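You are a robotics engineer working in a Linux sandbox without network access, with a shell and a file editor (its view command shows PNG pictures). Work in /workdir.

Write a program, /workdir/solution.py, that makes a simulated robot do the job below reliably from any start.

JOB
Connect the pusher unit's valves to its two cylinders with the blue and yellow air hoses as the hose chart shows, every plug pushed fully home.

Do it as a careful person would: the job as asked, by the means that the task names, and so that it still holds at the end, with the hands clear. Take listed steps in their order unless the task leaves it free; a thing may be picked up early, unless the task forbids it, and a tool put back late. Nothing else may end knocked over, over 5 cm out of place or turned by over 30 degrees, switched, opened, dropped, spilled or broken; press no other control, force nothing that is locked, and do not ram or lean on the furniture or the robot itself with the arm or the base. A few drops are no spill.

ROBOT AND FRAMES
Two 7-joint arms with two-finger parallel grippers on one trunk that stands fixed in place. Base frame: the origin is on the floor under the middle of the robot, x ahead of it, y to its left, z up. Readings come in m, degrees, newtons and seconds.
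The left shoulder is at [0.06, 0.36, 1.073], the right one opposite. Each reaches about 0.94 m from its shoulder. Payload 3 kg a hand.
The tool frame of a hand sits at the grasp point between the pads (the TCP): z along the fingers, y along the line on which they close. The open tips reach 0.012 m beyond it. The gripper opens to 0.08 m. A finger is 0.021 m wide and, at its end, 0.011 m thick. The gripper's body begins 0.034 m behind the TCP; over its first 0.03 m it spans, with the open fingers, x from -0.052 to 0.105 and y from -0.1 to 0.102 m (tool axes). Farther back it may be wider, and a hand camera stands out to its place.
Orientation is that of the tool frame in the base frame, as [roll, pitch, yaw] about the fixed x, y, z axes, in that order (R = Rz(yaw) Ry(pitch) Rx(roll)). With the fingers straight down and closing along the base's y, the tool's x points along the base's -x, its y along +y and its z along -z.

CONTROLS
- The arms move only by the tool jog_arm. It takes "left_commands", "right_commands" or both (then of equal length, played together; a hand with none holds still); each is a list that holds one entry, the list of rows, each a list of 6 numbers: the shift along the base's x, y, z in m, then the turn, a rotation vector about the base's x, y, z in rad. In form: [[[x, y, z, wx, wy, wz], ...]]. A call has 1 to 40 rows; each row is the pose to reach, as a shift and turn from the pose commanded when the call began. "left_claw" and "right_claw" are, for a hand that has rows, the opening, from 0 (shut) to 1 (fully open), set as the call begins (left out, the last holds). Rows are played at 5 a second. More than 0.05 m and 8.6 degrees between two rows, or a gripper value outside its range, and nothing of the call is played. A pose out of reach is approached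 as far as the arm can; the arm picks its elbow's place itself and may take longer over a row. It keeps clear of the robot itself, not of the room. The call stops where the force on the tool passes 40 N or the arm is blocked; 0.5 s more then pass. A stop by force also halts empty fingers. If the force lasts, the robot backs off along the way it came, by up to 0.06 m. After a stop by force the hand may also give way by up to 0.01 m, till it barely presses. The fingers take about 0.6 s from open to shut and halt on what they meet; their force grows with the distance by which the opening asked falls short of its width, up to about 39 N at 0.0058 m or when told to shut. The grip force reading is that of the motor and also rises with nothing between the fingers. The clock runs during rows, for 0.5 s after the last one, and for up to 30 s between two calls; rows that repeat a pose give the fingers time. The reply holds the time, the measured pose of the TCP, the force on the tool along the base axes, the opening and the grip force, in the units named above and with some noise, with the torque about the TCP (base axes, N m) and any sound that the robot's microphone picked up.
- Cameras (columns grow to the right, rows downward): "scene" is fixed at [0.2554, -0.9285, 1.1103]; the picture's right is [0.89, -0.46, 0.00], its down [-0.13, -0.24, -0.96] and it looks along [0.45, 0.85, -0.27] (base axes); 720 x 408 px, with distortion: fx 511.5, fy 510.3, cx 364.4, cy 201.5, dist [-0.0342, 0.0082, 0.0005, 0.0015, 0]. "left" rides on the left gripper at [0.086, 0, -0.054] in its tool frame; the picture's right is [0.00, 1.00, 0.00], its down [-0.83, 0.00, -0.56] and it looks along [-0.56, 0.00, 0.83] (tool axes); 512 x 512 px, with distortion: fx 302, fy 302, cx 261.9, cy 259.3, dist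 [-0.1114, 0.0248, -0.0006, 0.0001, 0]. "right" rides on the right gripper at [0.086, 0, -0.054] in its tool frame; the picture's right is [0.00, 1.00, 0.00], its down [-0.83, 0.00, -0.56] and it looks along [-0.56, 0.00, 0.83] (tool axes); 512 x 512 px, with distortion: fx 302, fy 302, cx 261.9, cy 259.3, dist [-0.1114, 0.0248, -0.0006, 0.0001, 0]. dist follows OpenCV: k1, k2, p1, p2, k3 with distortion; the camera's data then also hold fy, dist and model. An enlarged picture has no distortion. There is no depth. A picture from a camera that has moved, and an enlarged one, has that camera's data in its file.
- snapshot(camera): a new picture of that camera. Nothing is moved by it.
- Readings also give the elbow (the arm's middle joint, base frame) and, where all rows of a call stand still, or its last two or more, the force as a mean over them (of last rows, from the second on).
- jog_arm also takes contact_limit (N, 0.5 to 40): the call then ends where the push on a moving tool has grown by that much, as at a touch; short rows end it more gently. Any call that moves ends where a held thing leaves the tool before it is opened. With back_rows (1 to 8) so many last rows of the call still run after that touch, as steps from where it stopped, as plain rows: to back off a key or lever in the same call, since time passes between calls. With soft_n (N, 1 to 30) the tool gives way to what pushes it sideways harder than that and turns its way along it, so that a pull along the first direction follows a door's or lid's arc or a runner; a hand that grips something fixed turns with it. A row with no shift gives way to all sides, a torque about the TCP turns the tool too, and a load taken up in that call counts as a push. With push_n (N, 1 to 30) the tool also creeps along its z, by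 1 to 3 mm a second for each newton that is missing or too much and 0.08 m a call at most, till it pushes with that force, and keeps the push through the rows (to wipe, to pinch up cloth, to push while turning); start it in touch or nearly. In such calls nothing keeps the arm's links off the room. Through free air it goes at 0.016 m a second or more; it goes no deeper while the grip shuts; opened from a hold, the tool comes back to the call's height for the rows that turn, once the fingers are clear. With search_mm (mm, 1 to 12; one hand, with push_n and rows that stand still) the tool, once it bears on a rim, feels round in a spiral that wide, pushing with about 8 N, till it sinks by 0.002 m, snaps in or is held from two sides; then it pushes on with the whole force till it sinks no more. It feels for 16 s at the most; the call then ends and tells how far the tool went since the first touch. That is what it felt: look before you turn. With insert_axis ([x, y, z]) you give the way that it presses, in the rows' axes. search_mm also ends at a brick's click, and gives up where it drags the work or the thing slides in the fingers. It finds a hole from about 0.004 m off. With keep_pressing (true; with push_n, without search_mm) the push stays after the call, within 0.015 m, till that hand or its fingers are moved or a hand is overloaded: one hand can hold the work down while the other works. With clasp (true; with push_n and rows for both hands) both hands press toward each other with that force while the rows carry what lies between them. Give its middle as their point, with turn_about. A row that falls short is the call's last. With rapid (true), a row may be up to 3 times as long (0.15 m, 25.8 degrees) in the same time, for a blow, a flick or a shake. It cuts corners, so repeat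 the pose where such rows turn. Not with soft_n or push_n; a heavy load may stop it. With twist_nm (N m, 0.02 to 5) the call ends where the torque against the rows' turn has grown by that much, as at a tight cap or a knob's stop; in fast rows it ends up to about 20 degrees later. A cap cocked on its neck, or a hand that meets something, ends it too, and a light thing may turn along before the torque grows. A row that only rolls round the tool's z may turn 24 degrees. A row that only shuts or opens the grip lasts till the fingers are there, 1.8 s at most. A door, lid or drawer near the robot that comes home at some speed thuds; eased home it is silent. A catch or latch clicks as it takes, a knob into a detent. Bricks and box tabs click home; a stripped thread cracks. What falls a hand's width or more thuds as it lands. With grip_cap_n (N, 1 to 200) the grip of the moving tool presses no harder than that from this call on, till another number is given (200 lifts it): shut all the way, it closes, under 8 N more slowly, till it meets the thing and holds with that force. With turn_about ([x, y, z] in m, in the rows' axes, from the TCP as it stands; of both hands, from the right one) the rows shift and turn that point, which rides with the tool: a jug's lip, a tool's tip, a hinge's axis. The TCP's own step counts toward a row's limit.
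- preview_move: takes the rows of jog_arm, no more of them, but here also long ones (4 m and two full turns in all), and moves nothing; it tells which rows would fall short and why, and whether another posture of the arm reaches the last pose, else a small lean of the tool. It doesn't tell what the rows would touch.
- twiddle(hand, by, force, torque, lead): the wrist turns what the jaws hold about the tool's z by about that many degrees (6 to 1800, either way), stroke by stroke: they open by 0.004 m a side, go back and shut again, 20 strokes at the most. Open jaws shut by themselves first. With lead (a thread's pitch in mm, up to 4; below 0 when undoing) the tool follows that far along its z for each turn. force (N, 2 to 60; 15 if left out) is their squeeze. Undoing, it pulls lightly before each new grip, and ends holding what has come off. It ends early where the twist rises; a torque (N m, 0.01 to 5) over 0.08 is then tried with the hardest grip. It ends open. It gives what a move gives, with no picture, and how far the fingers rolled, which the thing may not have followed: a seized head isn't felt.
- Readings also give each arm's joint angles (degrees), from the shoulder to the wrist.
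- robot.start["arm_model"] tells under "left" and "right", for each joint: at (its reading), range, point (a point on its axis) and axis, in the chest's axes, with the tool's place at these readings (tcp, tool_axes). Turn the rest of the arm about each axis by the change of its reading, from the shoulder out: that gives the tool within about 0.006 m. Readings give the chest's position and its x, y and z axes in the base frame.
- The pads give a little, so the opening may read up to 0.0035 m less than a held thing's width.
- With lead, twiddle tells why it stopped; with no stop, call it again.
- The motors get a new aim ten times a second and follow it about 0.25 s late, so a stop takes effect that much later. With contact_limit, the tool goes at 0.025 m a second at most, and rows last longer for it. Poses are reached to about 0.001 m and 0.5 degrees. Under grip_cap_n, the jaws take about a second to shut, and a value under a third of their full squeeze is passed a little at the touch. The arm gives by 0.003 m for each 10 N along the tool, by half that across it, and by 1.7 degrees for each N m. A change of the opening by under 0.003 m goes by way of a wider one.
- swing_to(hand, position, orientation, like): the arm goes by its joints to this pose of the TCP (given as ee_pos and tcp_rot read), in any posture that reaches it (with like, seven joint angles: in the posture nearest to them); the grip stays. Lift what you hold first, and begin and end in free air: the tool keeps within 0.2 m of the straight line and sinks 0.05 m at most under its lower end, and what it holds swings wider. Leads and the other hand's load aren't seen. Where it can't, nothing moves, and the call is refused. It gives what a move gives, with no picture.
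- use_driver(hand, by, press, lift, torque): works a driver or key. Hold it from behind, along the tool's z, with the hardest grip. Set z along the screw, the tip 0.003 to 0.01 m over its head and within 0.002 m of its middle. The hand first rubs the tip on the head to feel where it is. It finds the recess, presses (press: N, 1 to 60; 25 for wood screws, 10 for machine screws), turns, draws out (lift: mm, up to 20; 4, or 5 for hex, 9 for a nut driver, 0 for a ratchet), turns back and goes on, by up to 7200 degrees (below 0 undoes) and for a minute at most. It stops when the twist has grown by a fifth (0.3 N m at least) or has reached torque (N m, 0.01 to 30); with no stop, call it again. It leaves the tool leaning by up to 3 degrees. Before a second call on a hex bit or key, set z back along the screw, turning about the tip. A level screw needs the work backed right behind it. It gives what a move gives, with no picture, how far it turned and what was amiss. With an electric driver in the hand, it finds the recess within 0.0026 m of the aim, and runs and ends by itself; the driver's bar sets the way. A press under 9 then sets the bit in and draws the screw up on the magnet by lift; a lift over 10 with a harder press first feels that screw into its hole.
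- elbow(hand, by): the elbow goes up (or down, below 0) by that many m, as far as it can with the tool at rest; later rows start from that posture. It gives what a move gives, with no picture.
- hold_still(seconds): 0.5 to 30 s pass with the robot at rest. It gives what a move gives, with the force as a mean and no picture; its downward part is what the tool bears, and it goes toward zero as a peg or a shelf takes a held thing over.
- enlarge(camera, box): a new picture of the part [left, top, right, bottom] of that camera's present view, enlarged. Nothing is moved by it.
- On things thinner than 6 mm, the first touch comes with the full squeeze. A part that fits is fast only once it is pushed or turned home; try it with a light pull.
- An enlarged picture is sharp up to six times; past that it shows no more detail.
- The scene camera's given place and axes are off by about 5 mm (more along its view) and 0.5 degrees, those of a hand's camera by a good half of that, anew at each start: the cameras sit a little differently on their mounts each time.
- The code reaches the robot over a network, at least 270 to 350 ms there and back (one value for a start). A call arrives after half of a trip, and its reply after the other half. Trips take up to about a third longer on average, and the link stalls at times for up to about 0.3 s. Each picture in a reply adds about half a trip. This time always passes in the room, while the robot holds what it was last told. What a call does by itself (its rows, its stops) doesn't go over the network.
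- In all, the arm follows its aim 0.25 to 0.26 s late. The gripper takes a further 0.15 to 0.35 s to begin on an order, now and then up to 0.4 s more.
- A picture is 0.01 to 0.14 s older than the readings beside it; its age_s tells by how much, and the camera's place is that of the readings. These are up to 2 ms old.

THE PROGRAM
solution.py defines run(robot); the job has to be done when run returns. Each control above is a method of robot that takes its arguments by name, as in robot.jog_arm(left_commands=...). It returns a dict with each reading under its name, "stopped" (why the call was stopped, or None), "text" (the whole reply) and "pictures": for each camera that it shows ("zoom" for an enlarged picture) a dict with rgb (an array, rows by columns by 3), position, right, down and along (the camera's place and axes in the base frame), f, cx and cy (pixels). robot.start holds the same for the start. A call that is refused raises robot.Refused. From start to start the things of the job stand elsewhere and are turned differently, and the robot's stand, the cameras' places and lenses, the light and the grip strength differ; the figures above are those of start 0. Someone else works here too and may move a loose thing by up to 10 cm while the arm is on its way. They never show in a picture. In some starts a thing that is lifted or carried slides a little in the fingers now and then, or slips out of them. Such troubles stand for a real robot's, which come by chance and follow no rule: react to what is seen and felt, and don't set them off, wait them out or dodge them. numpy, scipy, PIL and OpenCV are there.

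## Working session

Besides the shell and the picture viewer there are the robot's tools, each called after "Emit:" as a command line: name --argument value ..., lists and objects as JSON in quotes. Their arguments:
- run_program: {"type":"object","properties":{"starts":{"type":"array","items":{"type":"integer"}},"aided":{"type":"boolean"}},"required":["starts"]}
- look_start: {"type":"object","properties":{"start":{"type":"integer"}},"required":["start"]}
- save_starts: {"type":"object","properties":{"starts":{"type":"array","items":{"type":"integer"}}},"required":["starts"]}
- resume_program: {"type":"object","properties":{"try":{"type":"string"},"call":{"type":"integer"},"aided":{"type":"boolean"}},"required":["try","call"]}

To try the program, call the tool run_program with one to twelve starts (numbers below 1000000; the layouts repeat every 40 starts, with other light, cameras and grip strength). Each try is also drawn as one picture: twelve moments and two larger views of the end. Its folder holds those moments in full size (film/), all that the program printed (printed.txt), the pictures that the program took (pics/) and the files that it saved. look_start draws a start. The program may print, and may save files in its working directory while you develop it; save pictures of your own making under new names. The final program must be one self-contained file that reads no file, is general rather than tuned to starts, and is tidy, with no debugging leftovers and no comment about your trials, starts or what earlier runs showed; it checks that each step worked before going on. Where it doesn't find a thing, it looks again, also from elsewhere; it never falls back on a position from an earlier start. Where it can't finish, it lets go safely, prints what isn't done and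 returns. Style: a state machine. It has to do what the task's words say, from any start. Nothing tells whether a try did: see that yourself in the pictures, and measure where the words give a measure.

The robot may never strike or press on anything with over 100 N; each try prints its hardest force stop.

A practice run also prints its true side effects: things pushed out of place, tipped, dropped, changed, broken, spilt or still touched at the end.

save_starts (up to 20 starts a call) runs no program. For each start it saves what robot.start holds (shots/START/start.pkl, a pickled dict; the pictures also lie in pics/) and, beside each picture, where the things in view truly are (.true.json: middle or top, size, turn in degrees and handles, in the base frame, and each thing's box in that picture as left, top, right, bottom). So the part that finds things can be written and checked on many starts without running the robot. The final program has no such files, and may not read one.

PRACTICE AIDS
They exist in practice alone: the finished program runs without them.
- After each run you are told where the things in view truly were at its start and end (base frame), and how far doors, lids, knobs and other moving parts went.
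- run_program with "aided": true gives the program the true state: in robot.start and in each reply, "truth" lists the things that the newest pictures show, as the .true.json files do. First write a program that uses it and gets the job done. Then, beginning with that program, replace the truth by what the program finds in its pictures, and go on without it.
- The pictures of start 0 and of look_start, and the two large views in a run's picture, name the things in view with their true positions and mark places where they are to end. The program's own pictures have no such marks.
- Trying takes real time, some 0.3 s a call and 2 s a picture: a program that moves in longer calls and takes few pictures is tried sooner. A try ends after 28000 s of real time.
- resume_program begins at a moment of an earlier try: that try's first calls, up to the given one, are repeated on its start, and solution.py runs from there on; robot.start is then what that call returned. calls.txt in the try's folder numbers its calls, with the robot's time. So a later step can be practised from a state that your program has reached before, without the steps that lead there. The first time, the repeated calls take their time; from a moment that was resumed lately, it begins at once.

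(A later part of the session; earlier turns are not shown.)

Emit:
run_program --starts '[82,83,84,86,87,88,89,90,91,92,93,95]'

```text
start 82: the program ran to its end; ended at 1103 s after 351 calls; force stops 0; side effects: none; picture: runs/038_start82/film.png
truly, at the start (base frame, m): blue air hose middle [0.713, -0.225, 0.743]; blue hose plug middle [0.692, -0.034, 0.747], turned -174.0 degrees; blue hose plug middle [0.736, -0.416, 0.747], turned 7.0 degrees; yellow air hose middle [0.621, -0.143, 0.743]; yellow hose plug middle [0.632, 0.049, 0.747], turned 177.0 degrees; yellow hose plug middle [0.611, -0.335, 0.747], turned -3.0 degrees; blue air hose middle [0.674, -0.043, 0.743]; blue hose plug middle [0.694, 0.148, 0.747], turned 174.0 degrees; blue hose plug middle [0.657, -0.234, 0.747], turned -6.0 degrees; yellow air hose middle [0.758, -0.244, 0.743]; yellow hose plug middle [0.743, -0.052, 0.747], turned -175.0 degrees; yellow hose plug middle [0.774, -0.435, 0.747], turned 5.0 degrees; guide pillar middle [0.7, 0.275, 0.784], turned 0.0 degrees; guide pillar middle [0.75, 0.275, 0.784], turned 0.0 degrees; guide pillar middle [0.8, 0.275, 0.784], turned 0.0 degrees; thick guide pillar middle [0.85, 0.275, 0.784], turned 0.0 degrees
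truly, at the end (base frame, m): blue air hose middle [0.687, -0.045, 0.758]; blue hose plug middle [0.787, -0.015, 0.776], turned -91.0 degrees; blue hose plug middle [0.787, -0.076, 0.776], turned -93.0 degrees; yellow air hose middle [0.697, -0.022, 0.757]; yellow hose plug middle [0.787, 0.075, 0.776], turned -88.0 degrees; yellow hose plug middle [0.787, -0.112, 0.776], turned 91.0 degrees; blue air hose middle [0.688, -0.196, 0.757]; blue hose plug middle [0.787, -0.245, 0.776], turned 90.0 degrees; blue hose plug middle [0.787, -0.148, 0.776], turned 90.0 degrees; yellow air hose middle [0.69, -0.257, 0.761]; yellow hose plug middle [0.787, -0.335, 0.775], turned 88.0 degrees; yellow hose plug middle [0.787, -0.184, 0.776], turned 92.0 degrees; guide pillar middle [0.7, 0.275, 0.784], turned 0.0 degrees; guide pillar middle [0.75, 0.275, 0.784], turned 0.0 degrees; guide pillar middle [0.8, 0.275, 0.784], turned 0.0 degrees; thick guide pillar middle [0.85, 0.275, 0.784], turned 0.0 degrees
Done: 1A to pusher 1 OUT.
Done: 1B to pusher 1 BACK.
Done: 2A to pusher 2 OUT.
Done: 2B to pusher 2 BACK.
 rake 2A p 2OUT 1B 1BACK wipe p 1A 1OUT p 2B 2BACK | real 1892

start 83: the program ran to its end; ended at 876 s after 276 calls; force stops 0; side effects: none; picture: runs/038_start83/film.png
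truly, at the start (base frame, m): blue air hose middle [0.598, -0.2, 0.743]; blue hose plug middle [0.584, -0.009, 0.747], turned -175.0 degrees; blue hose plug middle [0.615, -0.392, 0.747], turned 5.0 degrees; yellow air hose middle [0.75, -0.253, 0.743]; yellow hose plug middle [0.743, -0.061, 0.747], turned -177.0 degrees; yellow hose plug middle [0.76, -0.444, 0.747], turned 3.0 degrees; blue air hose middle [0.669, -0.196, 0.743]; blue hose plug middle [0.677, -0.004, 0.747], turned 178.0 degrees; blue hose plug middle [0.663, -0.388, 0.747], turned -2.0 degrees; yellow air hose middle [0.69, -0.103, 0.743]; yellow hose plug middle [0.684, 0.089, 0.747], turned -178.0 degrees; yellow hose plug middle [0.698, -0.294, 0.747], turned 2.0 degrees; guide pillar middle [0.7, 0.275, 0.784], turned 0.0 degrees; guide pillar middle [0.75, 0.275, 0.784], turned 0.0 degrees; cavity insert middle [0.62, 0.365, 0.752], turned 6.0 degrees; guide pillar middle [0.8, 0.275, 0.784], turned 0.0 degrees
truly, at the end (base frame, m): blue air hose middle [0.688, -0.194, 0.757]; blue hose plug middle [0.787, -0.245, 0.776], turned 86.0 degrees; blue hose plug middle [0.787, -0.148, 0.776], turned -91.0 degrees; yellow air hose middle [0.697, -0.02, 0.757]; yellow hose plug middle [0.787, 0.075, 0.776], turned -83.0 degrees; yellow hose plug middle [0.787, -0.112, 0.776], turned 90.0 degrees; blue air hose middle [0.687, -0.049, 0.757]; blue hose plug middle [0.787, -0.015, 0.776], turned -82.0 degrees; blue hose plug middle [0.787, -0.076, 0.776], turned 93.0 degrees; yellow air hose middle [0.692, -0.259, 0.758]; yellow hose plug middle [0.787, -0.184, 0.776], turned 88.0 degrees; yellow hose plug middle [0.787, -0.335, 0.776], turned -90.0 degrees; bronze filter middle [0.705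, -0.57, 0.757], turned 0.0 degrees; bronze filter middle [0.755, -0.57, 0.757], turned 0.0 degrees; bronze filter middle [0.805, -0.57, 0.757], turned 0.0 degrees; pick head body middle [0.625, -0.73, 0.769], turned -84.0 degrees
Done: 1A to pusher 1 OUT.
Done: 1B to pusher 1 BACK.
Done: 2A to pusher 2 OUT.
Done: 2B to pusher 2 BACK.
 2B 2BACK 2A rake p 2OUT 1B 1BACK 1A 1OUT | real 1543

start 84: the program ran to its end; ended at 907 s after 277 calls; force stops 0; side effects: none; picture: runs/038_start84/film.png
truly, at the start (base frame, m): blue air hose middle [0.637, -0.288, 0.743]; blue hose plug middle [0.587, -0.103, 0.747], turned -165.0 degrees; blue hose plug middle [0.689, -0.473, 0.747], turned 15.0 degrees; yellow air hose middle [0.658, -0.111, 0.743]; yellow hose plug middle [0.672, 0.08, 0.747], turned 176.0 degrees; yellow hose plug middle [0.657, -0.303, 0.747], turned 3.0 degrees; blue air hose middle [0.7, -0.194, 0.746]; blue hose plug middle [0.789, -0.025, 0.747], turned 159.0 degrees; blue hose plug middle [0.587, -0.348, 0.747], turned -47.0 degrees; yellow air hose middle [0.703, -0.178, 0.745]; yellow hose plug middle [0.693, 0.013, 0.747], turned -177.0 degrees; yellow hose plug middle [0.719, -0.37, 0.747], turned 4.0 degrees; guide pillar middle [0.7, 0.225, 0.784], turned 0.0 degrees; guide pillar middle [0.75, 0.225, 0.784], turned 0.0 degrees; guide pillar middle [0.8, 0.225, 0.784], turned 0.0 degrees; thick guide pillar middle [0.85, 0.225, 0.784], turned 0.0 degrees
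truly, at the end (base frame, m): blue air hose middle [0.687, -0.096, 0.757]; blue hose plug middle [0.787, -0.126, 0.776], turned 85.0 degrees; blue hose plug middle [0.787, -0.065, 0.775], turned 93.0 degrees; yellow air hose middle [0.692, -0.311, 0.758]; yellow hose plug middle [0.787, -0.234, 0.776], turned -19.0 degrees; yellow hose plug middle [0.787, -0.385, 0.776], turned -89.0 degrees; blue air hose middle [0.689, -0.245, 0.759]; blue hose plug middle [0.787, -0.295, 0.776], turned -89.0 degrees; blue hose plug middle [0.787, -0.198, 0.776], turned -90.0 degrees; yellow air hose middle [0.696, -0.07, 0.759]; yellow hose plug middle [0.787, -0.162, 0.776], turned 90.0 degrees; yellow hose plug middle [0.787, 0.025, 0.776], turned 89.0 degrees; guide pillar middle [0.7, 0.225, 0.784], turned 0.0 degrees; guide pillar middle [0.75, 0.225, 0.784], turned 0.0 degrees; guide pillar middle [0.8, 0.225, 0.784], turned 0.0 degrees; thick guide pillar middle [0.85, 0.225, 0.784], turned 0.0 degrees
Done: 1A to pusher 1 OUT.
Done: 1B to pusher 1 BACK.
Done: 2A to pusher 2 OUT.
Done: 2B to pusher 2 BACK.
 p 2B 2BACK rake 1B 1BACK 1A 1OUT 2A 2OUT | real 1583

start 86: the program ran to its end; ended at 841 s after 261 calls; force stops 0; side effects: none; picture: runs/038_start86/film.png
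truly, at the start (base frame, m): blue air hose middle [0.62, -0.26, 0.743]; blue hose plug middle [0.613, -0.069, 0.747], turned -177.0 degrees; blue hose plug middle [0.63, -0.452, 0.747], turned 3.0 degrees; yellow air hose middle [0.683, -0.267, 0.743]; yellow hose plug middle [0.69, -0.076, 0.747], turned 178.0 degrees; yellow hose plug middle [0.677, -0.459, 0.747], turned -2.0 degrees; blue air hose middle [0.715, -0.079, 0.745]; blue hose plug middle [0.689, 0.111, 0.747], turned -173.0 degrees; blue hose plug middle [0.756, -0.266, 0.747], turned 12.0 degrees; yellow air hose middle [0.725, -0.162, 0.743]; yellow hose plug middle [0.744, 0.029, 0.747], turned 178.0 degrees; yellow hose plug middle [0.703, -0.352, 0.747], turned -5.0 degrees; guide pillar middle [0.7, 0.225, 0.784], turned 0.0 degrees; guide pillar middle [0.75, 0.225, 0.784], turned 0.0 degrees; guide pillar middle [0.8, 0.225, 0.784], turned 0.0 degrees; thick guide pillar middle [0.85, 0.225, 0.784], turned 0.0 degrees
truly, at the end (base frame, m): blue air hose middle [0.689, -0.245, 0.757]; blue hose plug middle [0.787, -0.295, 0.776], turned -88.0 degrees; blue hose plug middle [0.787, -0.198, 0.776], turned -91.0 degrees; yellow air hose middle [0.69, -0.311, 0.761]; yellow hose plug middle [0.787, -0.385, 0.775], turned 89.0 degrees; yellow hose plug middle [0.787, -0.234, 0.776], turned 89.0 degrees; blue air hose middle [0.688, -0.093, 0.756]; blue hose plug middle [0.787, -0.126, 0.776], turned -87.0 degrees; blue hose plug middle [0.787, -0.065, 0.776], turned 95.0 degrees; yellow air hose middle [0.695, -0.07, 0.762]; yellow hose plug middle [0.787, -0.162, 0.776], turned -88.0 degrees; yellow hose plug middle [0.787, 0.025, 0.776], turned -94.0 degrees; bronze filter middle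 [0.705, -0.62, 0.757], turned 0.0 degrees; bronze filter middle [0.755, -0.62, 0.757], turned 0.0 degrees; bronze filter middle [0.805, -0.62, 0.757], turned 0.0 degrees; pick head body middle [0.625, -0.78, 0.769], turned -84.0 degrees
Done: 1A to pusher 1 OUT.
Done: 1B to pusher 1 BACK.
Done: 2A to pusher 2 OUT.
Done: 2B to pusher 2 BACK.
 rake 1A 1OUT 2A 2OUT 2B 2BACK 1B 1BACK | real 1525

start 87: the program ran to its end; ended at 902 s after 289 calls; force stops 0; side effects: none; picture: runs/038_start87/film.png
truly, at the start (base frame, m): blue air hose middle [0.573, -0.072, 0.743]; blue hose plug middle [0.568, 0.12, 0.747], turned -178.0 degrees; blue hose plug middle [0.579, -0.264, 0.747], turned 2.0 degrees; yellow air hose middle [0.631, -0.117, 0.743]; yellow hose plug middle [0.623, 0.075, 0.747], turned -177.0 degrees; yellow hose plug middle [0.641, -0.309, 0.747], turned 3.0 degrees; blue air hose middle [0.66, -0.184, 0.743]; blue hose plug middle [0.657, 0.007, 0.747], turned -179.0 degrees; blue hose plug middle [0.665, -0.376, 0.747], turned 1.0 degrees; yellow air hose middle [0.753, -0.103, 0.743]; yellow hose plug middle [0.746, 0.089, 0.747], turned -177.0 degrees; yellow hose plug middle [0.763, -0.295, 0.747], turned 3.0 degrees; guide pillar middle [0.7, 0.275, 0.784], turned 0.0 degrees; guide pillar middle [0.75, 0.275, 0.784], turned 0.0 degrees; cavity insert middle [0.62, 0.365, 0.752], turned 6.0 degrees
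truly, at the end (base frame, m): blue air hose middle [0.688, -0.196, 0.757]; blue hose plug middle [0.787, -0.245, 0.776], turned 89.0 degrees; blue hose plug middle [0.787, -0.148, 0.776], turned 91.0 degrees; yellow air hose middle [0.696, -0.021, 0.757]; yellow hose plug middle [0.787, -0.112, 0.776], turned 90.0 degrees; yellow hose plug middle [0.787, 0.075, 0.776], turned 92.0 degrees; blue air hose middle [0.687, -0.049, 0.758]; blue hose plug middle [0.787, -0.015, 0.776], turned 83.0 degrees; blue hose plug middle [0.787, -0.076, 0.776], turned 92.0 degrees; yellow air hose middle [0.69, -0.259, 0.761]; yellow hose plug middle [0.787, -0.184, 0.776], turned -90.0 degrees; yellow hose plug middle [0.787, -0.335, 0.776], turned -91.0 degrees; bronze filter middle [0.705, -0.57, 0.757], turned 0.0 degrees; bronze filter middle [0.755, -0.57, 0.757], turned 0.0 degrees; bronze filter middle [0.805, -0.57, 0.757], turned 0.0 degrees
Done: 1A to pusher 1 OUT.
Done: 1B to pusher 1 BACK.
Done: 2A to pusher 2 OUT.
Done: 2B to pusher 2 BACK.
 2A 2OUT rake 2B 2BACK p 1B 1BACK 1A 1OUT | real 1557

start 88: the program ran to its end; ended at 998 s after 317 calls; force stops 0; side effects: none; picture: runs/038_start88/film.png
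truly, at the start (base frame, m): blue air hose middle [0.588, -0.161, 0.743]; blue hose plug middle [0.592, 0.031, 0.747], turned 179.0 degrees; blue hose plug middle [0.586, -0.353, 0.747], turned -1.0 degrees; yellow air hose middle [0.739, -0.278, 0.743]; yellow hose plug middle [0.788, -0.093, 0.747], turned 160.0 degrees; yellow hose plug middle [0.725, -0.468, 0.747], turned 1.0 degrees; blue air hose middle [0.648, -0.247, 0.743]; blue hose plug middle [0.674, -0.057, 0.747], turned 172.0 degrees; blue hose plug middle [0.623, -0.437, 0.747], turned -8.0 degrees; yellow air hose middle [0.742, -0.115, 0.745]; yellow hose plug middle [0.734, 0.075, 0.747], turned -4.0 degrees; yellow hose plug middle [0.787, -0.3, 0.747], turned -150.0 degrees; guide pillar middle [0.7, 0.225, 0.784], turned 0.0 degrees; guide pillar middle [0.75, 0.225, 0.784], turned 0.0 degrees; guide pillar middle [0.8, 0.225, 0.784], turned 0.0 degrees; cavity insert middle [0.62, 0.315, 0.752], turned 6.0 degrees
truly, at the end (base frame, m): blue air hose middle [0.688, -0.096, 0.756]; blue hose plug middle [0.787, -0.065, 0.776], turned -89.0 degrees; blue hose plug middle [0.787, -0.126, 0.776], turned 91.0 degrees; yellow air hose middle [0.691, -0.309, 0.76]; yellow hose plug middle [0.787, -0.385, 0.775], turned 80.0 degrees; yellow hose plug middle [0.787, -0.234, 0.776], turned -96.0 degrees; blue air hose middle [0.688, -0.245, 0.757]; blue hose plug middle [0.787, -0.295, 0.776], turned 91.0 degrees; blue hose plug middle [0.787, -0.198, 0.776], turned 90.0 degrees; yellow air hose middle [0.696, -0.07, 0.762]; yellow hose plug middle [0.787, -0.162, 0.776], turned -90.0 degrees; yellow hose plug middle [0.787, 0.025, 0.776], turned -90.0 degrees; bronze filter middle [0.705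, -0.62, 0.757], turned 0.0 degrees; bronze filter middle [0.755, -0.62, 0.757], turned 0.0 degrees; bronze filter middle [0.805, -0.62, 0.757], turned 0.0 degrees; pick head body middle [0.625, -0.78, 0.769], turned -84.0 degrees
Done: 1A to pusher 1 OUT.
Done: 1B to pusher 1 BACK.
Done: 2A to pusher 2 OUT.
Done: 2B to pusher 2 BACK.
 rake 2A 2OUT 1A 1OUT rake p 2B 2BACK rake 1B 1BACK | real 1683

start 89: the program ran to its end; ended at 1393 s after 445 calls; force stops 0; side effects: none; picture: runs/038_start89/film.png
truly, at the start (base frame, m): blue air hose middle [0.653, -0.26, 0.745]; blue hose plug middle [0.59, -0.079, 0.747], turned 20.0 degrees; blue hose plug middle [0.704, -0.445, 0.747], turned -166.0 degrees; yellow air hose middle [0.645, -0.06, 0.745]; yellow hose plug middle [0.683, 0.128, 0.747], turned 169.0 degrees; yellow hose plug middle [0.59, -0.244, 0.747], turned -42.0 degrees; blue air hose middle [0.645, -0.194, 0.743]; blue hose plug middle [0.706, -0.012, 0.747], turned 163.0 degrees; blue hose plug middle [0.572, -0.371, 0.747], turned -27.0 degrees; yellow air hose middle [0.761, -0.138, 0.743]; yellow hose plug middle [0.761, 0.054, 0.747], turned -180.0 degrees; yellow hose plug middle [0.764, -0.33, 0.747], turned 1.0 degrees; guide pillar middle [0.7, 0.225, 0.784], turned 0.0 degrees; guide pillar middle [0.75, 0.225, 0.784], turned 0.0 degrees; cavity insert middle [0.62, 0.315, 0.752], turned 6.0 degrees; bronze filter middle [0.705, -0.62, 0.757], turned 0.0 degrees
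truly, at the end (base frame, m): blue air hose middle [0.688, -0.244, 0.757]; blue hose plug middle [0.787, -0.198, 0.776], turned 87.0 degrees; blue hose plug middle [0.787, -0.295, 0.775], turned -99.0 degrees; yellow air hose middle [0.698, -0.076, 0.758]; yellow hose plug middle [0.787, 0.025, 0.776], turned -89.0 degrees; yellow hose plug middle [0.787, -0.162, 0.776], turned -90.0 degrees; blue air hose middle [0.687, -0.092, 0.758]; blue hose plug middle [0.787, -0.065, 0.776], turned -89.0 degrees; blue hose plug middle [0.787, -0.126, 0.776], turned -93.0 degrees; yellow air hose middle [0.692, -0.311, 0.757]; yellow hose plug middle [0.787, -0.385, 0.776], turned 90.0 degrees; yellow hose plug middle [0.787, -0.234, 0.776], turned 90.0 degrees; guide pillar middle [0.7, 0.225, 0.784], turned 0.0 degrees; guide pillar middle [0.75, 0.225, 0.784], turned 0.0 degrees; guide pillar middle [0.8, 0.225, 0.784], turned 0.0 degrees; thick guide pillar middle [0.85, 0.225, 0.784], turned 0.0 degrees
Done: 1A to pusher 1 OUT.
Done: 1B to pusher 1 BACK.
Done: 2A to pusher 2 OUT.
Done: 2B to pusher 2 BACK.
 rake p 2B 2BACK rake 1B p 1BACK p p p p p p p 1A 1OUT 2A 2OUT | real 2284

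start 90: the program ran to its end; ended at 847 s after 269 calls; force stops 0; side effects: none; picture: runs/038_start90/film.png
truly, at the start (base frame, m): blue air hose middle [0.59, -0.268, 0.743]; blue hose plug middle [0.597, -0.076, 0.747], turned 178.0 degrees; blue hose plug middle [0.584, -0.46, 0.747], turned -2.0 degrees; yellow air hose middle [0.728, -0.271, 0.743]; yellow hose plug middle [0.736, -0.079, 0.747], turned -180.0 degrees; yellow hose plug middle [0.713, -0.462, 0.747], turned -5.0 degrees; blue air hose middle [0.649, -0.117, 0.743]; blue hose plug middle [0.622, 0.073, 0.747], turned -171.0 degrees; blue hose plug middle [0.679, -0.306, 0.747], turned 9.0 degrees; yellow air hose middle [0.761, -0.177, 0.743]; yellow hose plug middle [0.75, 0.015, 0.747], turned -174.0 degrees; yellow hose plug middle [0.771, -0.369, 0.747], turned 3.0 degrees; guide pillar middle [0.7, 0.225, 0.784], turned 0.0 degrees; guide pillar middle [0.75, 0.225, 0.784], turned 0.0 degrees; guide pillar middle [0.8, 0.225, 0.784], turned 0.0 degrees; thick guide pillar middle [0.85, 0.225, 0.784], turned 0.0 degrees
truly, at the end (base frame, m): blue air hose middle [0.688, -0.248, 0.757]; blue hose plug middle [0.787, -0.198, 0.776], turned -89.0 degrees; blue hose plug middle [0.787, -0.295, 0.776], turned -89.0 degrees; yellow air hose middle [0.694, -0.068, 0.763]; yellow hose plug middle [0.787, 0.025, 0.775], turned -90.0 degrees; yellow hose plug middle [0.787, -0.162, 0.776], turned -90.0 degrees; blue air hose middle [0.689, -0.09, 0.759]; blue hose plug middle [0.787, -0.126, 0.776], turned -90.0 degrees; blue hose plug middle [0.787, -0.065, 0.776], turned -90.0 degrees; yellow air hose middle [0.691, -0.307, 0.761]; yellow hose plug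 middle [0.787, -0.385, 0.776], turned -88.0 degrees; yellow hose plug middle [0.787, -0.234, 0.776], turned -91.0 degrees; guide pillar middle [0.7, 0.225, 0.784], turned 0.0 degrees; guide pillar middle [0.75, 0.225, 0.784], turned 0.0 degrees; guide pillar middle [0.8, 0.225, 0.784], turned 0.0 degrees; thick guide pillar middle [0.85, 0.225, 0.784], turned 0.0 degrees
Done: 1A to pusher 1 OUT.
Done: 1B to pusher 1 BACK.
Done: 2A to pusher 2 OUT.
Done: 2B to pusher 2 BACK.
 wipe 1A 1OUT 1B 1BACK 2A 2OUT 2B 2BACK | real 1396

start 91: the program ran to its end; ended at 909 s after 290 calls; force stops 0; side effects: none; picture: runs/038_start91/film.png
truly, at the start (base frame, m): blue air hose middle [0.727, -0.103, 0.743]; blue hose plug middle [0.704, 0.086, 0.747], turned 12.0 degrees; blue hose plug middle [0.715, -0.293, 0.747], turned 171.0 degrees; yellow air hose middle [0.624, -0.269, 0.745]; yellow hose plug middle [0.572, -0.087, 0.747], turned -152.0 degrees; yellow hose plug middle [0.628, -0.458, 0.747], turned -7.0 degrees; blue air hose middle [0.631, -0.188, 0.743]; blue hose plug middle [0.662, 0.001, 0.747], turned 170.0 degrees; blue hose plug middle [0.616, -0.379, 0.747], turned 0.0 degrees; yellow air hose middle [0.748, -0.22, 0.745]; yellow hose plug middle [0.673, -0.047, 0.747], turned -143.0 degrees; yellow hose plug middle [0.779, -0.408, 0.747], turned 1.0 degrees; guide pillar middle [0.7, 0.225, 0.784], turned 0.0 degrees; guide pillar middle [0.75, 0.225, 0.784], turned 0.0 degrees; guide pillar middle [0.8, 0.225, 0.784], turned 0.0 degrees; cavity insert middle [0.62, 0.315, 0.752], turned 6.0 degrees
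truly, at the end (base frame, m): blue air hose middle [0.688, -0.244, 0.757]; blue hose plug middle [0.787, -0.198, 0.776], turned -91.0 degrees; blue hose plug middle [0.787, -0.295, 0.775], turned -96.0 degrees; yellow air hose middle [0.692, -0.31, 0.757]; yellow hose plug middle [0.787, -0.234, 0.776], turned 90.0 degrees; yellow hose plug middle [0.787, -0.385, 0.776], turned 93.0 degrees; blue air hose middle [0.687, -0.097, 0.758]; blue hose plug middle [0.787, -0.065, 0.776], turned -88.0 degrees; blue hose plug middle [0.787, -0.126, 0.776], turned -132.0 degrees; yellow air hose middle [0.696, -0.068, 0.759]; yellow hose plug middle [0.787, -0.162, 0.776], turned 90.0 degrees; yellow hose plug middle [0.787, 0.025, 0.776], turned 90.0 degrees; guide pillar middle [0.7, 0.225, 0.784], turned 0.0 degrees; guide pillar middle [0.75, 0.225, 0.784], turned 0.0 degrees; guide pillar middle [0.8, 0.225, 0.784], turned 0.0 degrees; thick guide pillar middle [0.85, 0.225, 0.784], turned 0.0 degrees
Done: 1A to pusher 1 OUT.
Done: 1B to pusher 1 BACK.
Done: 2A to pusher 2 OUT.
Done: 2B to pusher 2 BACK.
 p 2B 2BACK rake 1B 1BACK 1A 1OUT 2A 2OUT | real 1551

start 92: the program ran to its end; ended at 1064 s after 352 calls; force stops 0; side effects: none; picture: runs/038_start92/film.png
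truly, at the start (base frame, m): blue air hose middle [0.622, -0.076, 0.745]; blue hose plug middle [0.655, 0.112, 0.747], turned 175.0 degrees; blue hose plug middle [0.565, -0.259, 0.747], turned -26.0 degrees; yellow air hose middle [0.597, -0.116, 0.743]; yellow hose plug middle [0.568, 0.073, 0.747], turned -175.0 degrees; yellow hose plug middle [0.645, -0.302, 0.747], turned 15.0 degrees; blue air hose middle [0.679, -0.246, 0.743]; blue hose plug middle [0.683, -0.054, 0.747], turned 179.0 degrees; blue hose plug middle [0.676, -0.438, 0.747], turned -1.0 degrees; yellow air hose middle [0.718, -0.056, 0.743]; yellow hose plug middle [0.712, 0.135, 0.747], turned -178.0 degrees; yellow hose plug middle [0.726, -0.248, 0.747], turned 2.0 degrees; guide pillar middle [0.7, 0.225, 0.784], turned 0.0 degrees; guide pillar middle [0.75, 0.225, 0.784], turned 0.0 degrees; guide pillar middle [0.8, 0.225, 0.784], turned 0.0 degrees; cavity insert middle [0.62, 0.315, 0.752], turned 6.0 degrees
truly, at the end (base frame, m): blue air hose middle [0.687, -0.094, 0.757]; blue hose plug middle [0.787, -0.065, 0.776], turned -90.0 degrees; blue hose plug middle [0.787, -0.126, 0.776], turned -90.0 degrees; yellow air hose middle [0.695, -0.071, 0.761]; yellow hose plug middle [0.787, -0.162, 0.776], turned 87.0 degrees; yellow hose plug middle [0.787, 0.025, 0.775], turned 94.0 degrees; blue air hose middle [0.689, -0.241, 0.757]; blue hose plug middle [0.787, -0.198, 0.776], turned 93.0 degrees; blue hose plug middle [0.787, -0.295, 0.776], turned -97.0 degrees; yellow air hose middle [0.69, -0.309, 0.762]; yellow hose plug middle [0.787, -0.234, 0.776], turned -90.0 degrees; yellow hose plug middle [0.787, -0.385, 0.776], turned -89.0 degrees; bronze filter middle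 [0.705, -0.62, 0.757], turned 0.0 degrees; bronze filter middle [0.755, -0.62, 0.757], turned 0.0 degrees; bronze filter middle [0.805, -0.62, 0.757], turned 0.0 degrees; pick head body middle [0.625, -0.78, 0.769], turned -84.0 degrees
Done: 1A to pusher 1 OUT.
Done: 1B to pusher 1 BACK.
Done: 2A to pusher 2 OUT.
Done: 2B to pusher 2 BACK.
 p 2A 2OUT rake 2B p p 2BACK 1A 1OUT? p 1B 1BACK | real 1790

start 93: the program ran to its end; ended at 3870 s after 1356 calls; force stops 0; side effects: none; picture: runs/038_start93/film.png
truly, at the start (base frame, m): blue air hose middle [0.622, -0.293, 0.743]; blue hose plug middle [0.651, -0.103, 0.747], turned 172.0 degrees; blue hose plug middle [0.596, -0.483, 0.747], turned -8.0 degrees; yellow air hose middle [0.6, -0.103, 0.743]; yellow hose plug middle [0.59, 0.088, 0.747], turned -177.0 degrees; yellow hose plug middle [0.611, -0.295, 0.747], turned 3.0 degrees; blue air hose middle [0.685, -0.108, 0.743]; blue hose plug middle [0.71, 0.082, 0.747], turned 172.0 degrees; blue hose plug middle [0.666, -0.299, 0.747], turned -6.0 degrees; yellow air hose middle [0.709, -0.277, 0.743]; yellow hose plug middle [0.722, -0.086, 0.747], turned 171.0 degrees; yellow hose plug middle [0.716, -0.468, 0.747], turned 3.0 degrees; guide pillar middle [0.7, 0.225, 0.784], turned 0.0 degrees; guide pillar middle [0.75, 0.225, 0.784], turned 0.0 degrees; guide pillar middle [0.8, 0.225, 0.784], turned 0.0 degrees; cavity insert middle [0.62, 0.315, 0.752], turned 6.0 degrees
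truly, at the end (base frame, m): blue air hose middle [0.688, -0.24, 0.759]; blue hose plug middle [0.787, -0.198, 0.776], turned -90.0 degrees; blue hose plug middle [0.787, -0.295, 0.776], turned -90.0 degrees; yellow air hose middle [0.681, -0.027, 0.76]; yellow hose plug middle [0.782, -0.162, 0.776], turned 89.0 degrees; yellow hose plug middle [0.669, 0.154, 0.749], turned 145.0 degrees; blue air hose middle [0.689, -0.087, 0.756]; blue hose plug middle [0.787, -0.065, 0.776], turned -89.0 degrees; blue hose plug middle [0.787, -0.126, 0.776], turned 90.0 degrees; yellow air hose middle [0.662, -0.099, 0.766]; yellow hose plug middle [0.573, -0.262, 0.747], turned -17.0 degrees; yellow hose plug middle [0.785, 0.025, 0.776], turned 103.0 degrees; guide pillar middle [0.7, 0.225, 0.784], turned 0.0 degrees; guide pillar middle [0.75, 0.225, 0.784], turned 0.0 degrees; guide pillar middle [0.8, 0.225, 0.784], turned 0.0 degrees; thick guide pillar middle [0.85, 0.225, 0.784], turned 0.0 degrees
Done: 1A to pusher 1 OUT.
Plugged in, but not confirmed: the hose from 1B to pusher 1 BACK.
Done: 2A to pusher 2 OUT.
Not done: the hose from 2B to pusher 2 BACK.
 1A 1OUT 1B? p? T??? rake??? 2A??? 2OUT??? 1BACK? rake??? t? 2B? p? 2B? rake? wipe? p? rake? rake? wipe? p? 2B? rake? 2B? p? rake? 2B? p? 2B? p? 2B? p? rake? 2B? rake? 2B? p? 2B? p? rake? 2B? p? rake? rake? p? | real 4765

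start 95: the program ran to its end; ended at 937 s after 306 calls; force stops 0; side effects: none; picture: runs/038_start95/film.png
truly, at the start (base frame, m): blue air hose middle [0.603, -0.093, 0.743]; blue hose plug middle [0.61, 0.099, 0.747], turned 178.0 degrees; blue hose plug middle [0.597, -0.285, 0.747], turned -2.0 degrees; yellow air hose middle [0.64, -0.157, 0.743]; yellow hose plug middle [0.638, 0.035, 0.747], turned -179.0 degrees; yellow hose plug middle [0.644, -0.349, 0.747], turned 1.0 degrees; blue air hose middle [0.719, -0.276, 0.743]; blue hose plug middle [0.664, -0.093, 0.747], turned -163.0 degrees; blue hose plug middle [0.769, -0.462, 0.747], turned 12.0 degrees; yellow air hose middle [0.739, -0.188, 0.745]; yellow hose plug middle [0.726, -0.003, 0.747], turned -161.0 degrees; yellow hose plug middle [0.674, -0.361, 0.747], turned -50.0 degrees; guide pillar middle [0.7, 0.225, 0.784], turned 0.0 degrees; guide pillar middle [0.75, 0.225, 0.784], turned 0.0 degrees; guide pillar middle [0.8, 0.225, 0.784], turned 0.0 degrees; cavity insert middle [0.62, 0.315, 0.752], turned 6.0 degrees
truly, at the end (base frame, m): blue air hose middle [0.689, -0.084, 0.757]; blue hose plug middle [0.787, -0.126, 0.776], turned 87.0 degrees; blue hose plug middle [0.787, -0.065, 0.776], turned 91.0 degrees; yellow air hose middle [0.695, -0.07, 0.761]; yellow hose plug middle [0.787, -0.162, 0.776], turned 88.0 degrees; yellow hose plug middle [0.787, 0.025, 0.776], turned 91.0 degrees; blue air hose middle [0.689, -0.244, 0.758]; blue hose plug middle [0.787, -0.295, 0.776], turned -88.0 degrees; blue hose plug middle [0.787, -0.198, 0.776], turned -90.0 degrees; yellow air hose middle [0.692, -0.311, 0.757]; yellow hose plug middle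 [0.787, -0.385, 0.776], turned 89.0 degrees; yellow hose plug middle [0.787, -0.234, 0.776], turned 92.0 degrees; guide pillar middle [0.7, 0.225, 0.784], turned 0.0 degrees; guide pillar middle [0.75, 0.225, 0.784], turned 0.0 degrees; guide pillar middle [0.8, 0.225, 0.784], turned 0.0 degrees; thick guide pillar middle [0.85, 0.225, 0.784], turned 0.0 degrees
Done: 1A to pusher 1 OUT.
Done: 1B to pusher 1 BACK.
Done: 2A to pusher 2 OUT.
Done: 2B to pusher 2 BACK.
 2B 1A 1OUT p rake rake 2BACK 1B 1BACK 2A 2OUT | real 1587
```

```bash
cd /workdir; python3 dev/logv.py runs/038_start93 0 15; grep -E "hoses|step " runs/038_start93/log.txt | cut -c1-260 | head -60
```

```text
   hoses [(0, (None, None), 7, False, True), (0, (None, None), 7, False, True), (1, (None, None), 10, False, True), (1, (None, None), 8, False, True)] cpu 11.3
   step connect 0 (None, None) 32 [-0.128, -0.109, -0.02, -95.839, 20.0] [-0.128, -0.109, -0.02, -95.839, 20.0] 1A -0.53 cpu 0.3
   hoses [(0, ('1A', None), 10, False, True), (0, (None, None), 8, False, True), (1, (None, None), 12, False, True), (1, (None, None), 9, False, True)] cpu 11.9
   step connect 0 ('1A', None) 32 [-0.143, 0.336, -0.02, 79.641, 20.0] [-0.143, 0.336, -0.02, 79.641, 20.0] pusher 1 OUT -0.21 cpu 0.1
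   hoses [(0, ('1A', 'pusher 1 OUT'), 17, False, True), (0, (None, None), 8, False, True), (1, (None, None), 12, False, True), (1, (None, None), 8, False, True)] cpu 11.5
   step connect 1 (None, None) 2 [-0.204, 0.258, -0.02, 92.778, 20.0] [-0.204, 0.258, -0.02, 92.778, 20.0] 1B -0.46 cpu 0.0
   hoses [(0, ('1A', 'pusher 1 OUT'), 17, False, True), (0, (None, None), 11, False, True), (1, ('1B', None), 40, False, False), (1, (None, None), 12, False, True)] cpu 8.7
   hoses [(0, ('pusher 1 OUT', '1A'), 45, True, True), (0, (None, None), 11, False, True), (1, ('1B', None), 15, False, True), (1, (None, None), 41, False, False)] cpu 11.9
   step shift 0 (None, None) 32 [-0.207, -0.315, -0.02, 80.437, 20.0] [-0.188, -0.319, -0.02, 87.205, 20.0] None -0.09 cpu 2.4
   hoses [(0, ('pusher 1 OUT', '1A'), 19, False, True), (0, (None, None), 10, False, True), (1, ('1B', None), 39, False, False), (1, (None, None), 12, False, True)] cpu 12.4
   hoses [(0, ('pusher 1 OUT', '1A'), 18, False, True), (0, (None, None), 9, False, True), (1, ('1B', None), 40, False, False), (1, (None, None), 10, False, True)] cpu 11.0
   step shift 1 ('1B', None) 19 [-0.223, 0.023, -0.02, -0.5, 0.0] [-0.127, -0.114, -0.023, 80.222, 0.0] None 9.71 cpu 1.8
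   hoses [(0, ('pusher 1 OUT', '1A'), 45, True, True), (0, (None, None), 10, False, True), (1, ('1B', None), 14, False, True)] cpu 15.0
   hoses [(0, ('1A', 'pusher 1 OUT'), 18, False, True), (0, (None, None), 10, False, True), (1, ('1B', None), 14, False, True)] cpu 18.2
   hoses [(0, ('pusher 1 OUT', '1A'), 22, False, True), (0, (None, None), 11, False, True), (1, ('1B', None), 15, False, True)] cpu 18.0
   hoses [(0, ('1A', 'pusher 1 OUT'), 17, False, True), (0, (None, None), 9, False, True), (1, ('1B', None), 14, False, True)] cpu 18.1
   step rake 1 ('1B', None) 28 [-0.07, -0.23, -0.02, 2.829, 20.0] [-0.121, -0.232, -0.02, 2.829, 20.0] None 0.69 cpu 2.2
   hoses [(0, ('1A', 'pusher 1 OUT'), 17, False, True), (0, (None, None), 11, False, True), (1, ('1B', None), 15, False, True)] cpu 12.7
   hoses [(0, ('1A', 'pusher 1 OUT'), 17, False, True), (0, (None, None), 10, False, True), (1, ('1B', None), 16, False, True)] cpu 16.7
   hoses [(0, ('1A', 'pusher 1 OUT'), 19, False, True), (0, (None, None), 10, False, True), (1, ('1B', None), 15, False, True)] cpu 15.6
   hoses [(0, ('pusher 1 OUT', '1A'), 17, False, True), (0, (None, None), 11, False, True), (1, ('1B', None), 14, False, True)] cpu 16.8
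   step connect 0 (None, None) 2 [-0.162, 0.038, -0.02, 83.98, 20.0] [-0.162, 0.038, -0.02, 83.98, 20.0] 2A -0.48 cpu 0.0
   hoses [(0, ('pusher 1 OUT', '1A'), 23, False, True), (0, ('2A', None), 11, False, True), (1, ('1B', None), 17, False, True)] cpu 17.4
   hoses [(0, ('1A', 'pusher 1 OUT'), 16, False, True), (0, ('2A', None), 11, False, True), (1, ('1B', None), 17, False, True)] cpu 17.0
   hoses [(0, ('pusher 1 OUT', '1A'), 17, False, True), (0, ('2A', None), 11, False, True), (1, ('1B', None), 16, False, True)] cpu 17.5
   hoses [(0, ('1A', 'pusher 1 OUT'), 17, False, True), (0, ('2A', None), 10, False, True), (1, ('1B', None), 16, False, True)] cpu 15.6
   step connect 0 ('2A', None) 32 [-0.19, -0.297, -0.02, -95.542, 20.0] [-0.19, -0.297, -0.02, -95.542, 20.0] pusher 2 OUT -0.15 cpu 0.0
   hoses [(0, ('1A', 'pusher 1 OUT'), 24, False, True), (0, ('2A', 'pusher 2 OUT'), 45, True, True), (1, ('1B', None), 17, False, True)] cpu 14.2
   hoses [(0, ('pusher 1 OUT', '1A'), 19, False, True), (0, ('2A', 'pusher 2 OUT'), 45, True, True), (1, ('1B', None), 16, False, True)] cpu 16.6
   hoses [(0, ('pusher 1 OUT', '1A'), 19, False, True), (0, ('2A', 'pusher 2 OUT'), 45, True, True), (1, ('1B', None), 18, False, True)] cpu 16.2
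   hoses [(0, ('1A', 'pusher 1 OUT'), 15, False, True), (0, ('2A', 'pusher 2 OUT'), 18, False, True), (1, ('1B', None), 17, False, True)] cpu 17.2
   step connect 1 ('1B', None) 32 [-0.13, -0.282, -0.02, -93.978, 20.0] [-0.13, -0.282, -0.02, -93.978, 20.0] pusher 1 BACK -1.95 cpu 1.8
   hoses [(0, ('pusher 1 OUT', '1A'), 45, True, True), (0, ('2A', 'pusher 2 OUT'), 15, False, True), (1, ('1B', 'pusher 1 BACK'), 45, True, True), (1, (None, None), 40, False, False)] cpu 19.2
   hoses [(0, ('1A', 'pusher 1 OUT'), 18, False, True), (0, ('2A', 'pusher 2 OUT'), 16, False, True), (1, ('1B', 'pusher 1 BACK'), 45, True, True), (1, (None, None), 39, False, False)] cpu 18.4
   step rake 1 (None, None) 17 [-0.143, 0.187, -0.02, 28.231, 20.0] [-0.19, 0.162, -0.02, 28.231, 20.0] None 0.07 cpu 1.6
   hoses [(0, ('pusher 1 OUT', '1A'), 25, False, True), (0, ('pusher 2 OUT', '2A'), 15, False, True), (1, ('pusher 1 BACK', '1B'), 45, True, True)] cpu 14.6
   hoses [(0, ('pusher 1 OUT', '1A'), 45, True, True), (0, ('pusher 2 OUT', '2A'), 18, False, True), (1, ('pusher 1 BACK', '1B'), 45, True, True)] cpu 17.2
   hoses [(0, ('pusher 1 OUT', '1A'), 45, True, True), (0, ('pusher 2 OUT', '2A'), 15, False, True), (1, ('pusher 1 BACK', '1B'), 45, True, True)] cpu 11.2
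   hoses [(0, ('pusher 1 OUT', '1A'), 24, False, True), (0, ('pusher 2 OUT', '2A'), 15, False, True), (1, ('pusher 1 BACK', '1B'), 45, True, True), (1, (None, None), 42, False, False)] cpu 17.7
   step shift 1 (None, None) 10 [-0.203, 0.1, -0.019, 145.849, 0.0] [-0.09, 0.229, -0.023, 133.655, 0.0] None 3.40 cpu 1.1
   hoses [(0, ('pusher 1 OUT', '1A'), 21, False, True), (0, ('2A', 'pusher 2 OUT'), 15, False, True), (1, ('pusher 1 BACK', '1B'), 45, True, True), (1, (None, None), 36, False, False)] cpu 14.4
   hoses [(0, ('pusher 1 OUT', '1A'), 45, True, True), (0, ('pusher 2 OUT', '2A'), 16, False, True), (1, ('pusher 1 BACK', '1B'), 45, True, True), (1, (None, None), 38, False, False)] cpu 15.8
   step connect 1 (None, None) 2 [-0.191, 0.313, -0.02, 101.792, 20.0] [-0.191, 0.313, -0.02, 101.792, 20.0] 2B -0.36 cpu 0.0
   hoses [(0, ('pusher 1 OUT', '1A'), 45, True, True), (0, ('pusher 2 OUT', '2A'), 15, False, True), (1, ('pusher 1 BACK', '1B'), 45, True, True), (1, (None, None), 37, False, False)] cpu 14.4
   hoses [(0, ('pusher 1 OUT', '1A'), 19, False, True), (0, ('2A', 'pusher 2 OUT'), 14, False, True), (1, ('pusher 1 BACK', '1B'), 45, True, True), (1, (None, None), 41, False, False)] cpu 15.8
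   step shift 1 (None, None) 2 [-0.192, 0.312, -0.023, -77.997, 0.0] [-0.142, 0.323, -0.023, -86.326, 0.0] None 0.71 cpu 1.3
   hoses [(0, ('1A', 'pusher 1 OUT'), 33, False, True), (0, ('2A', 'pusher 2 OUT'), 15, False, True), (1, ('pusher 1 BACK', '1B'), 45, True, True), (1, (None, None), 40, False, False)] cpu 15.3
   hoses [(0, ('pusher 1 OUT', '1A'), 45, True, True), (0, ('pusher 2 OUT', '2A'), 16, False, True), (1, ('pusher 1 BACK', '1B'), 45, True, True), (1, (None, None), 35, False, False)] cpu 15.4
   step connect 1 (None, None) 2 [-0.143, 0.323, -0.02, 85.543, 20.0] [-0.143, 0.323, -0.02, 85.543, 20.0] 2B -0.33 cpu 0.0
   hoses [(0, ('pusher 1 OUT', '1A'), 22, False, True), (0, ('2A', 'pusher 2 OUT'), 15, False, True), (1, ('pusher 1 BACK', '1B'), 45, True, True), (1, (None, None), 36, False, False)] cpu 8.9
   hoses [(0, ('pusher 1 OUT', '1A'), 45, True, True), (0, ('2A', 'pusher 2 OUT'), 15, False, True), (1, ('pusher 1 BACK', '1B'), 45, True, True), (1, (None, None), 36, False, False)] cpu 14.5
   step rake 1 (None, None) 13 [-0.129, 0.193, -0.02, 3.035, 20.0] [-0.177, 0.19, -0.02, 3.035, 20.0] None 0.75 cpu 1.6
   hoses [(0, ('pusher 1 OUT', '1A'), 20, False, True), (0, ('2A', 'pusher 2 OUT'), 15, False, True), (1, ('pusher 1 BACK', '1B'), 45, True, True), (1, (None, None), 40, False, False)] cpu 13.4
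   hoses [(0, ('pusher 1 OUT', '1A'), 21, False, True), (0, ('2A', 'pusher 2 OUT'), 15, False, True), (1, ('pusher 1 BACK', '1B'), 45, True, True), (1, (None, None), 38, False, False)] cpu 10.8
   step rake 1 (None, None) 21 [-0.109, 0.092, -0.02, -2.837, 20.0] [-0.142, 0.093, -0.02, -2.837, 20.0] None 1.17 cpu 0.9
   hoses [(0, ('pusher 1 OUT', '1A'), 45, True, True), (0, ('pusher 2 OUT', '2A'), 15, False, True), (1, ('pusher 1 BACK', '1B'), 45, True, True), (1, (None, None), 34, False, False)] cpu 10.0
   hoses [(0, ('1A', 'pusher 1 OUT'), 20, False, True), (0, ('2A', 'pusher 2 OUT'), 15, False, True), (1, ('pusher 1 BACK', '1B'), 45, True, True), (1, (None, None), 35, False, False)] cpu 11.4
   step shift 1 (None, None) 2 [-0.191, 0.283, -0.015, 79.098, 20.0] [-0.134, 0.324, -0.015, 91.17, 20.0] None 1.21 cpu 0.9
   hoses [(0, ('pusher 1 OUT', '1A'), 26, False, True), (0, ('2A', 'pusher 2 OUT'), 15, False, True), (1, ('pusher 1 BACK', '1B'), 45, True, True), (1, (None, None), 39, False, False)] cpu 9.8
   hoses [(0, ('pusher 1 OUT', '1A'), 45, True, True), (0, ('2A', 'pusher 2 OUT'), 16, False, True), (1, ('pusher 1 BACK', '1B'), 45, True, True), (1, (None, None), 40, False, False)] cpu 9.9
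```

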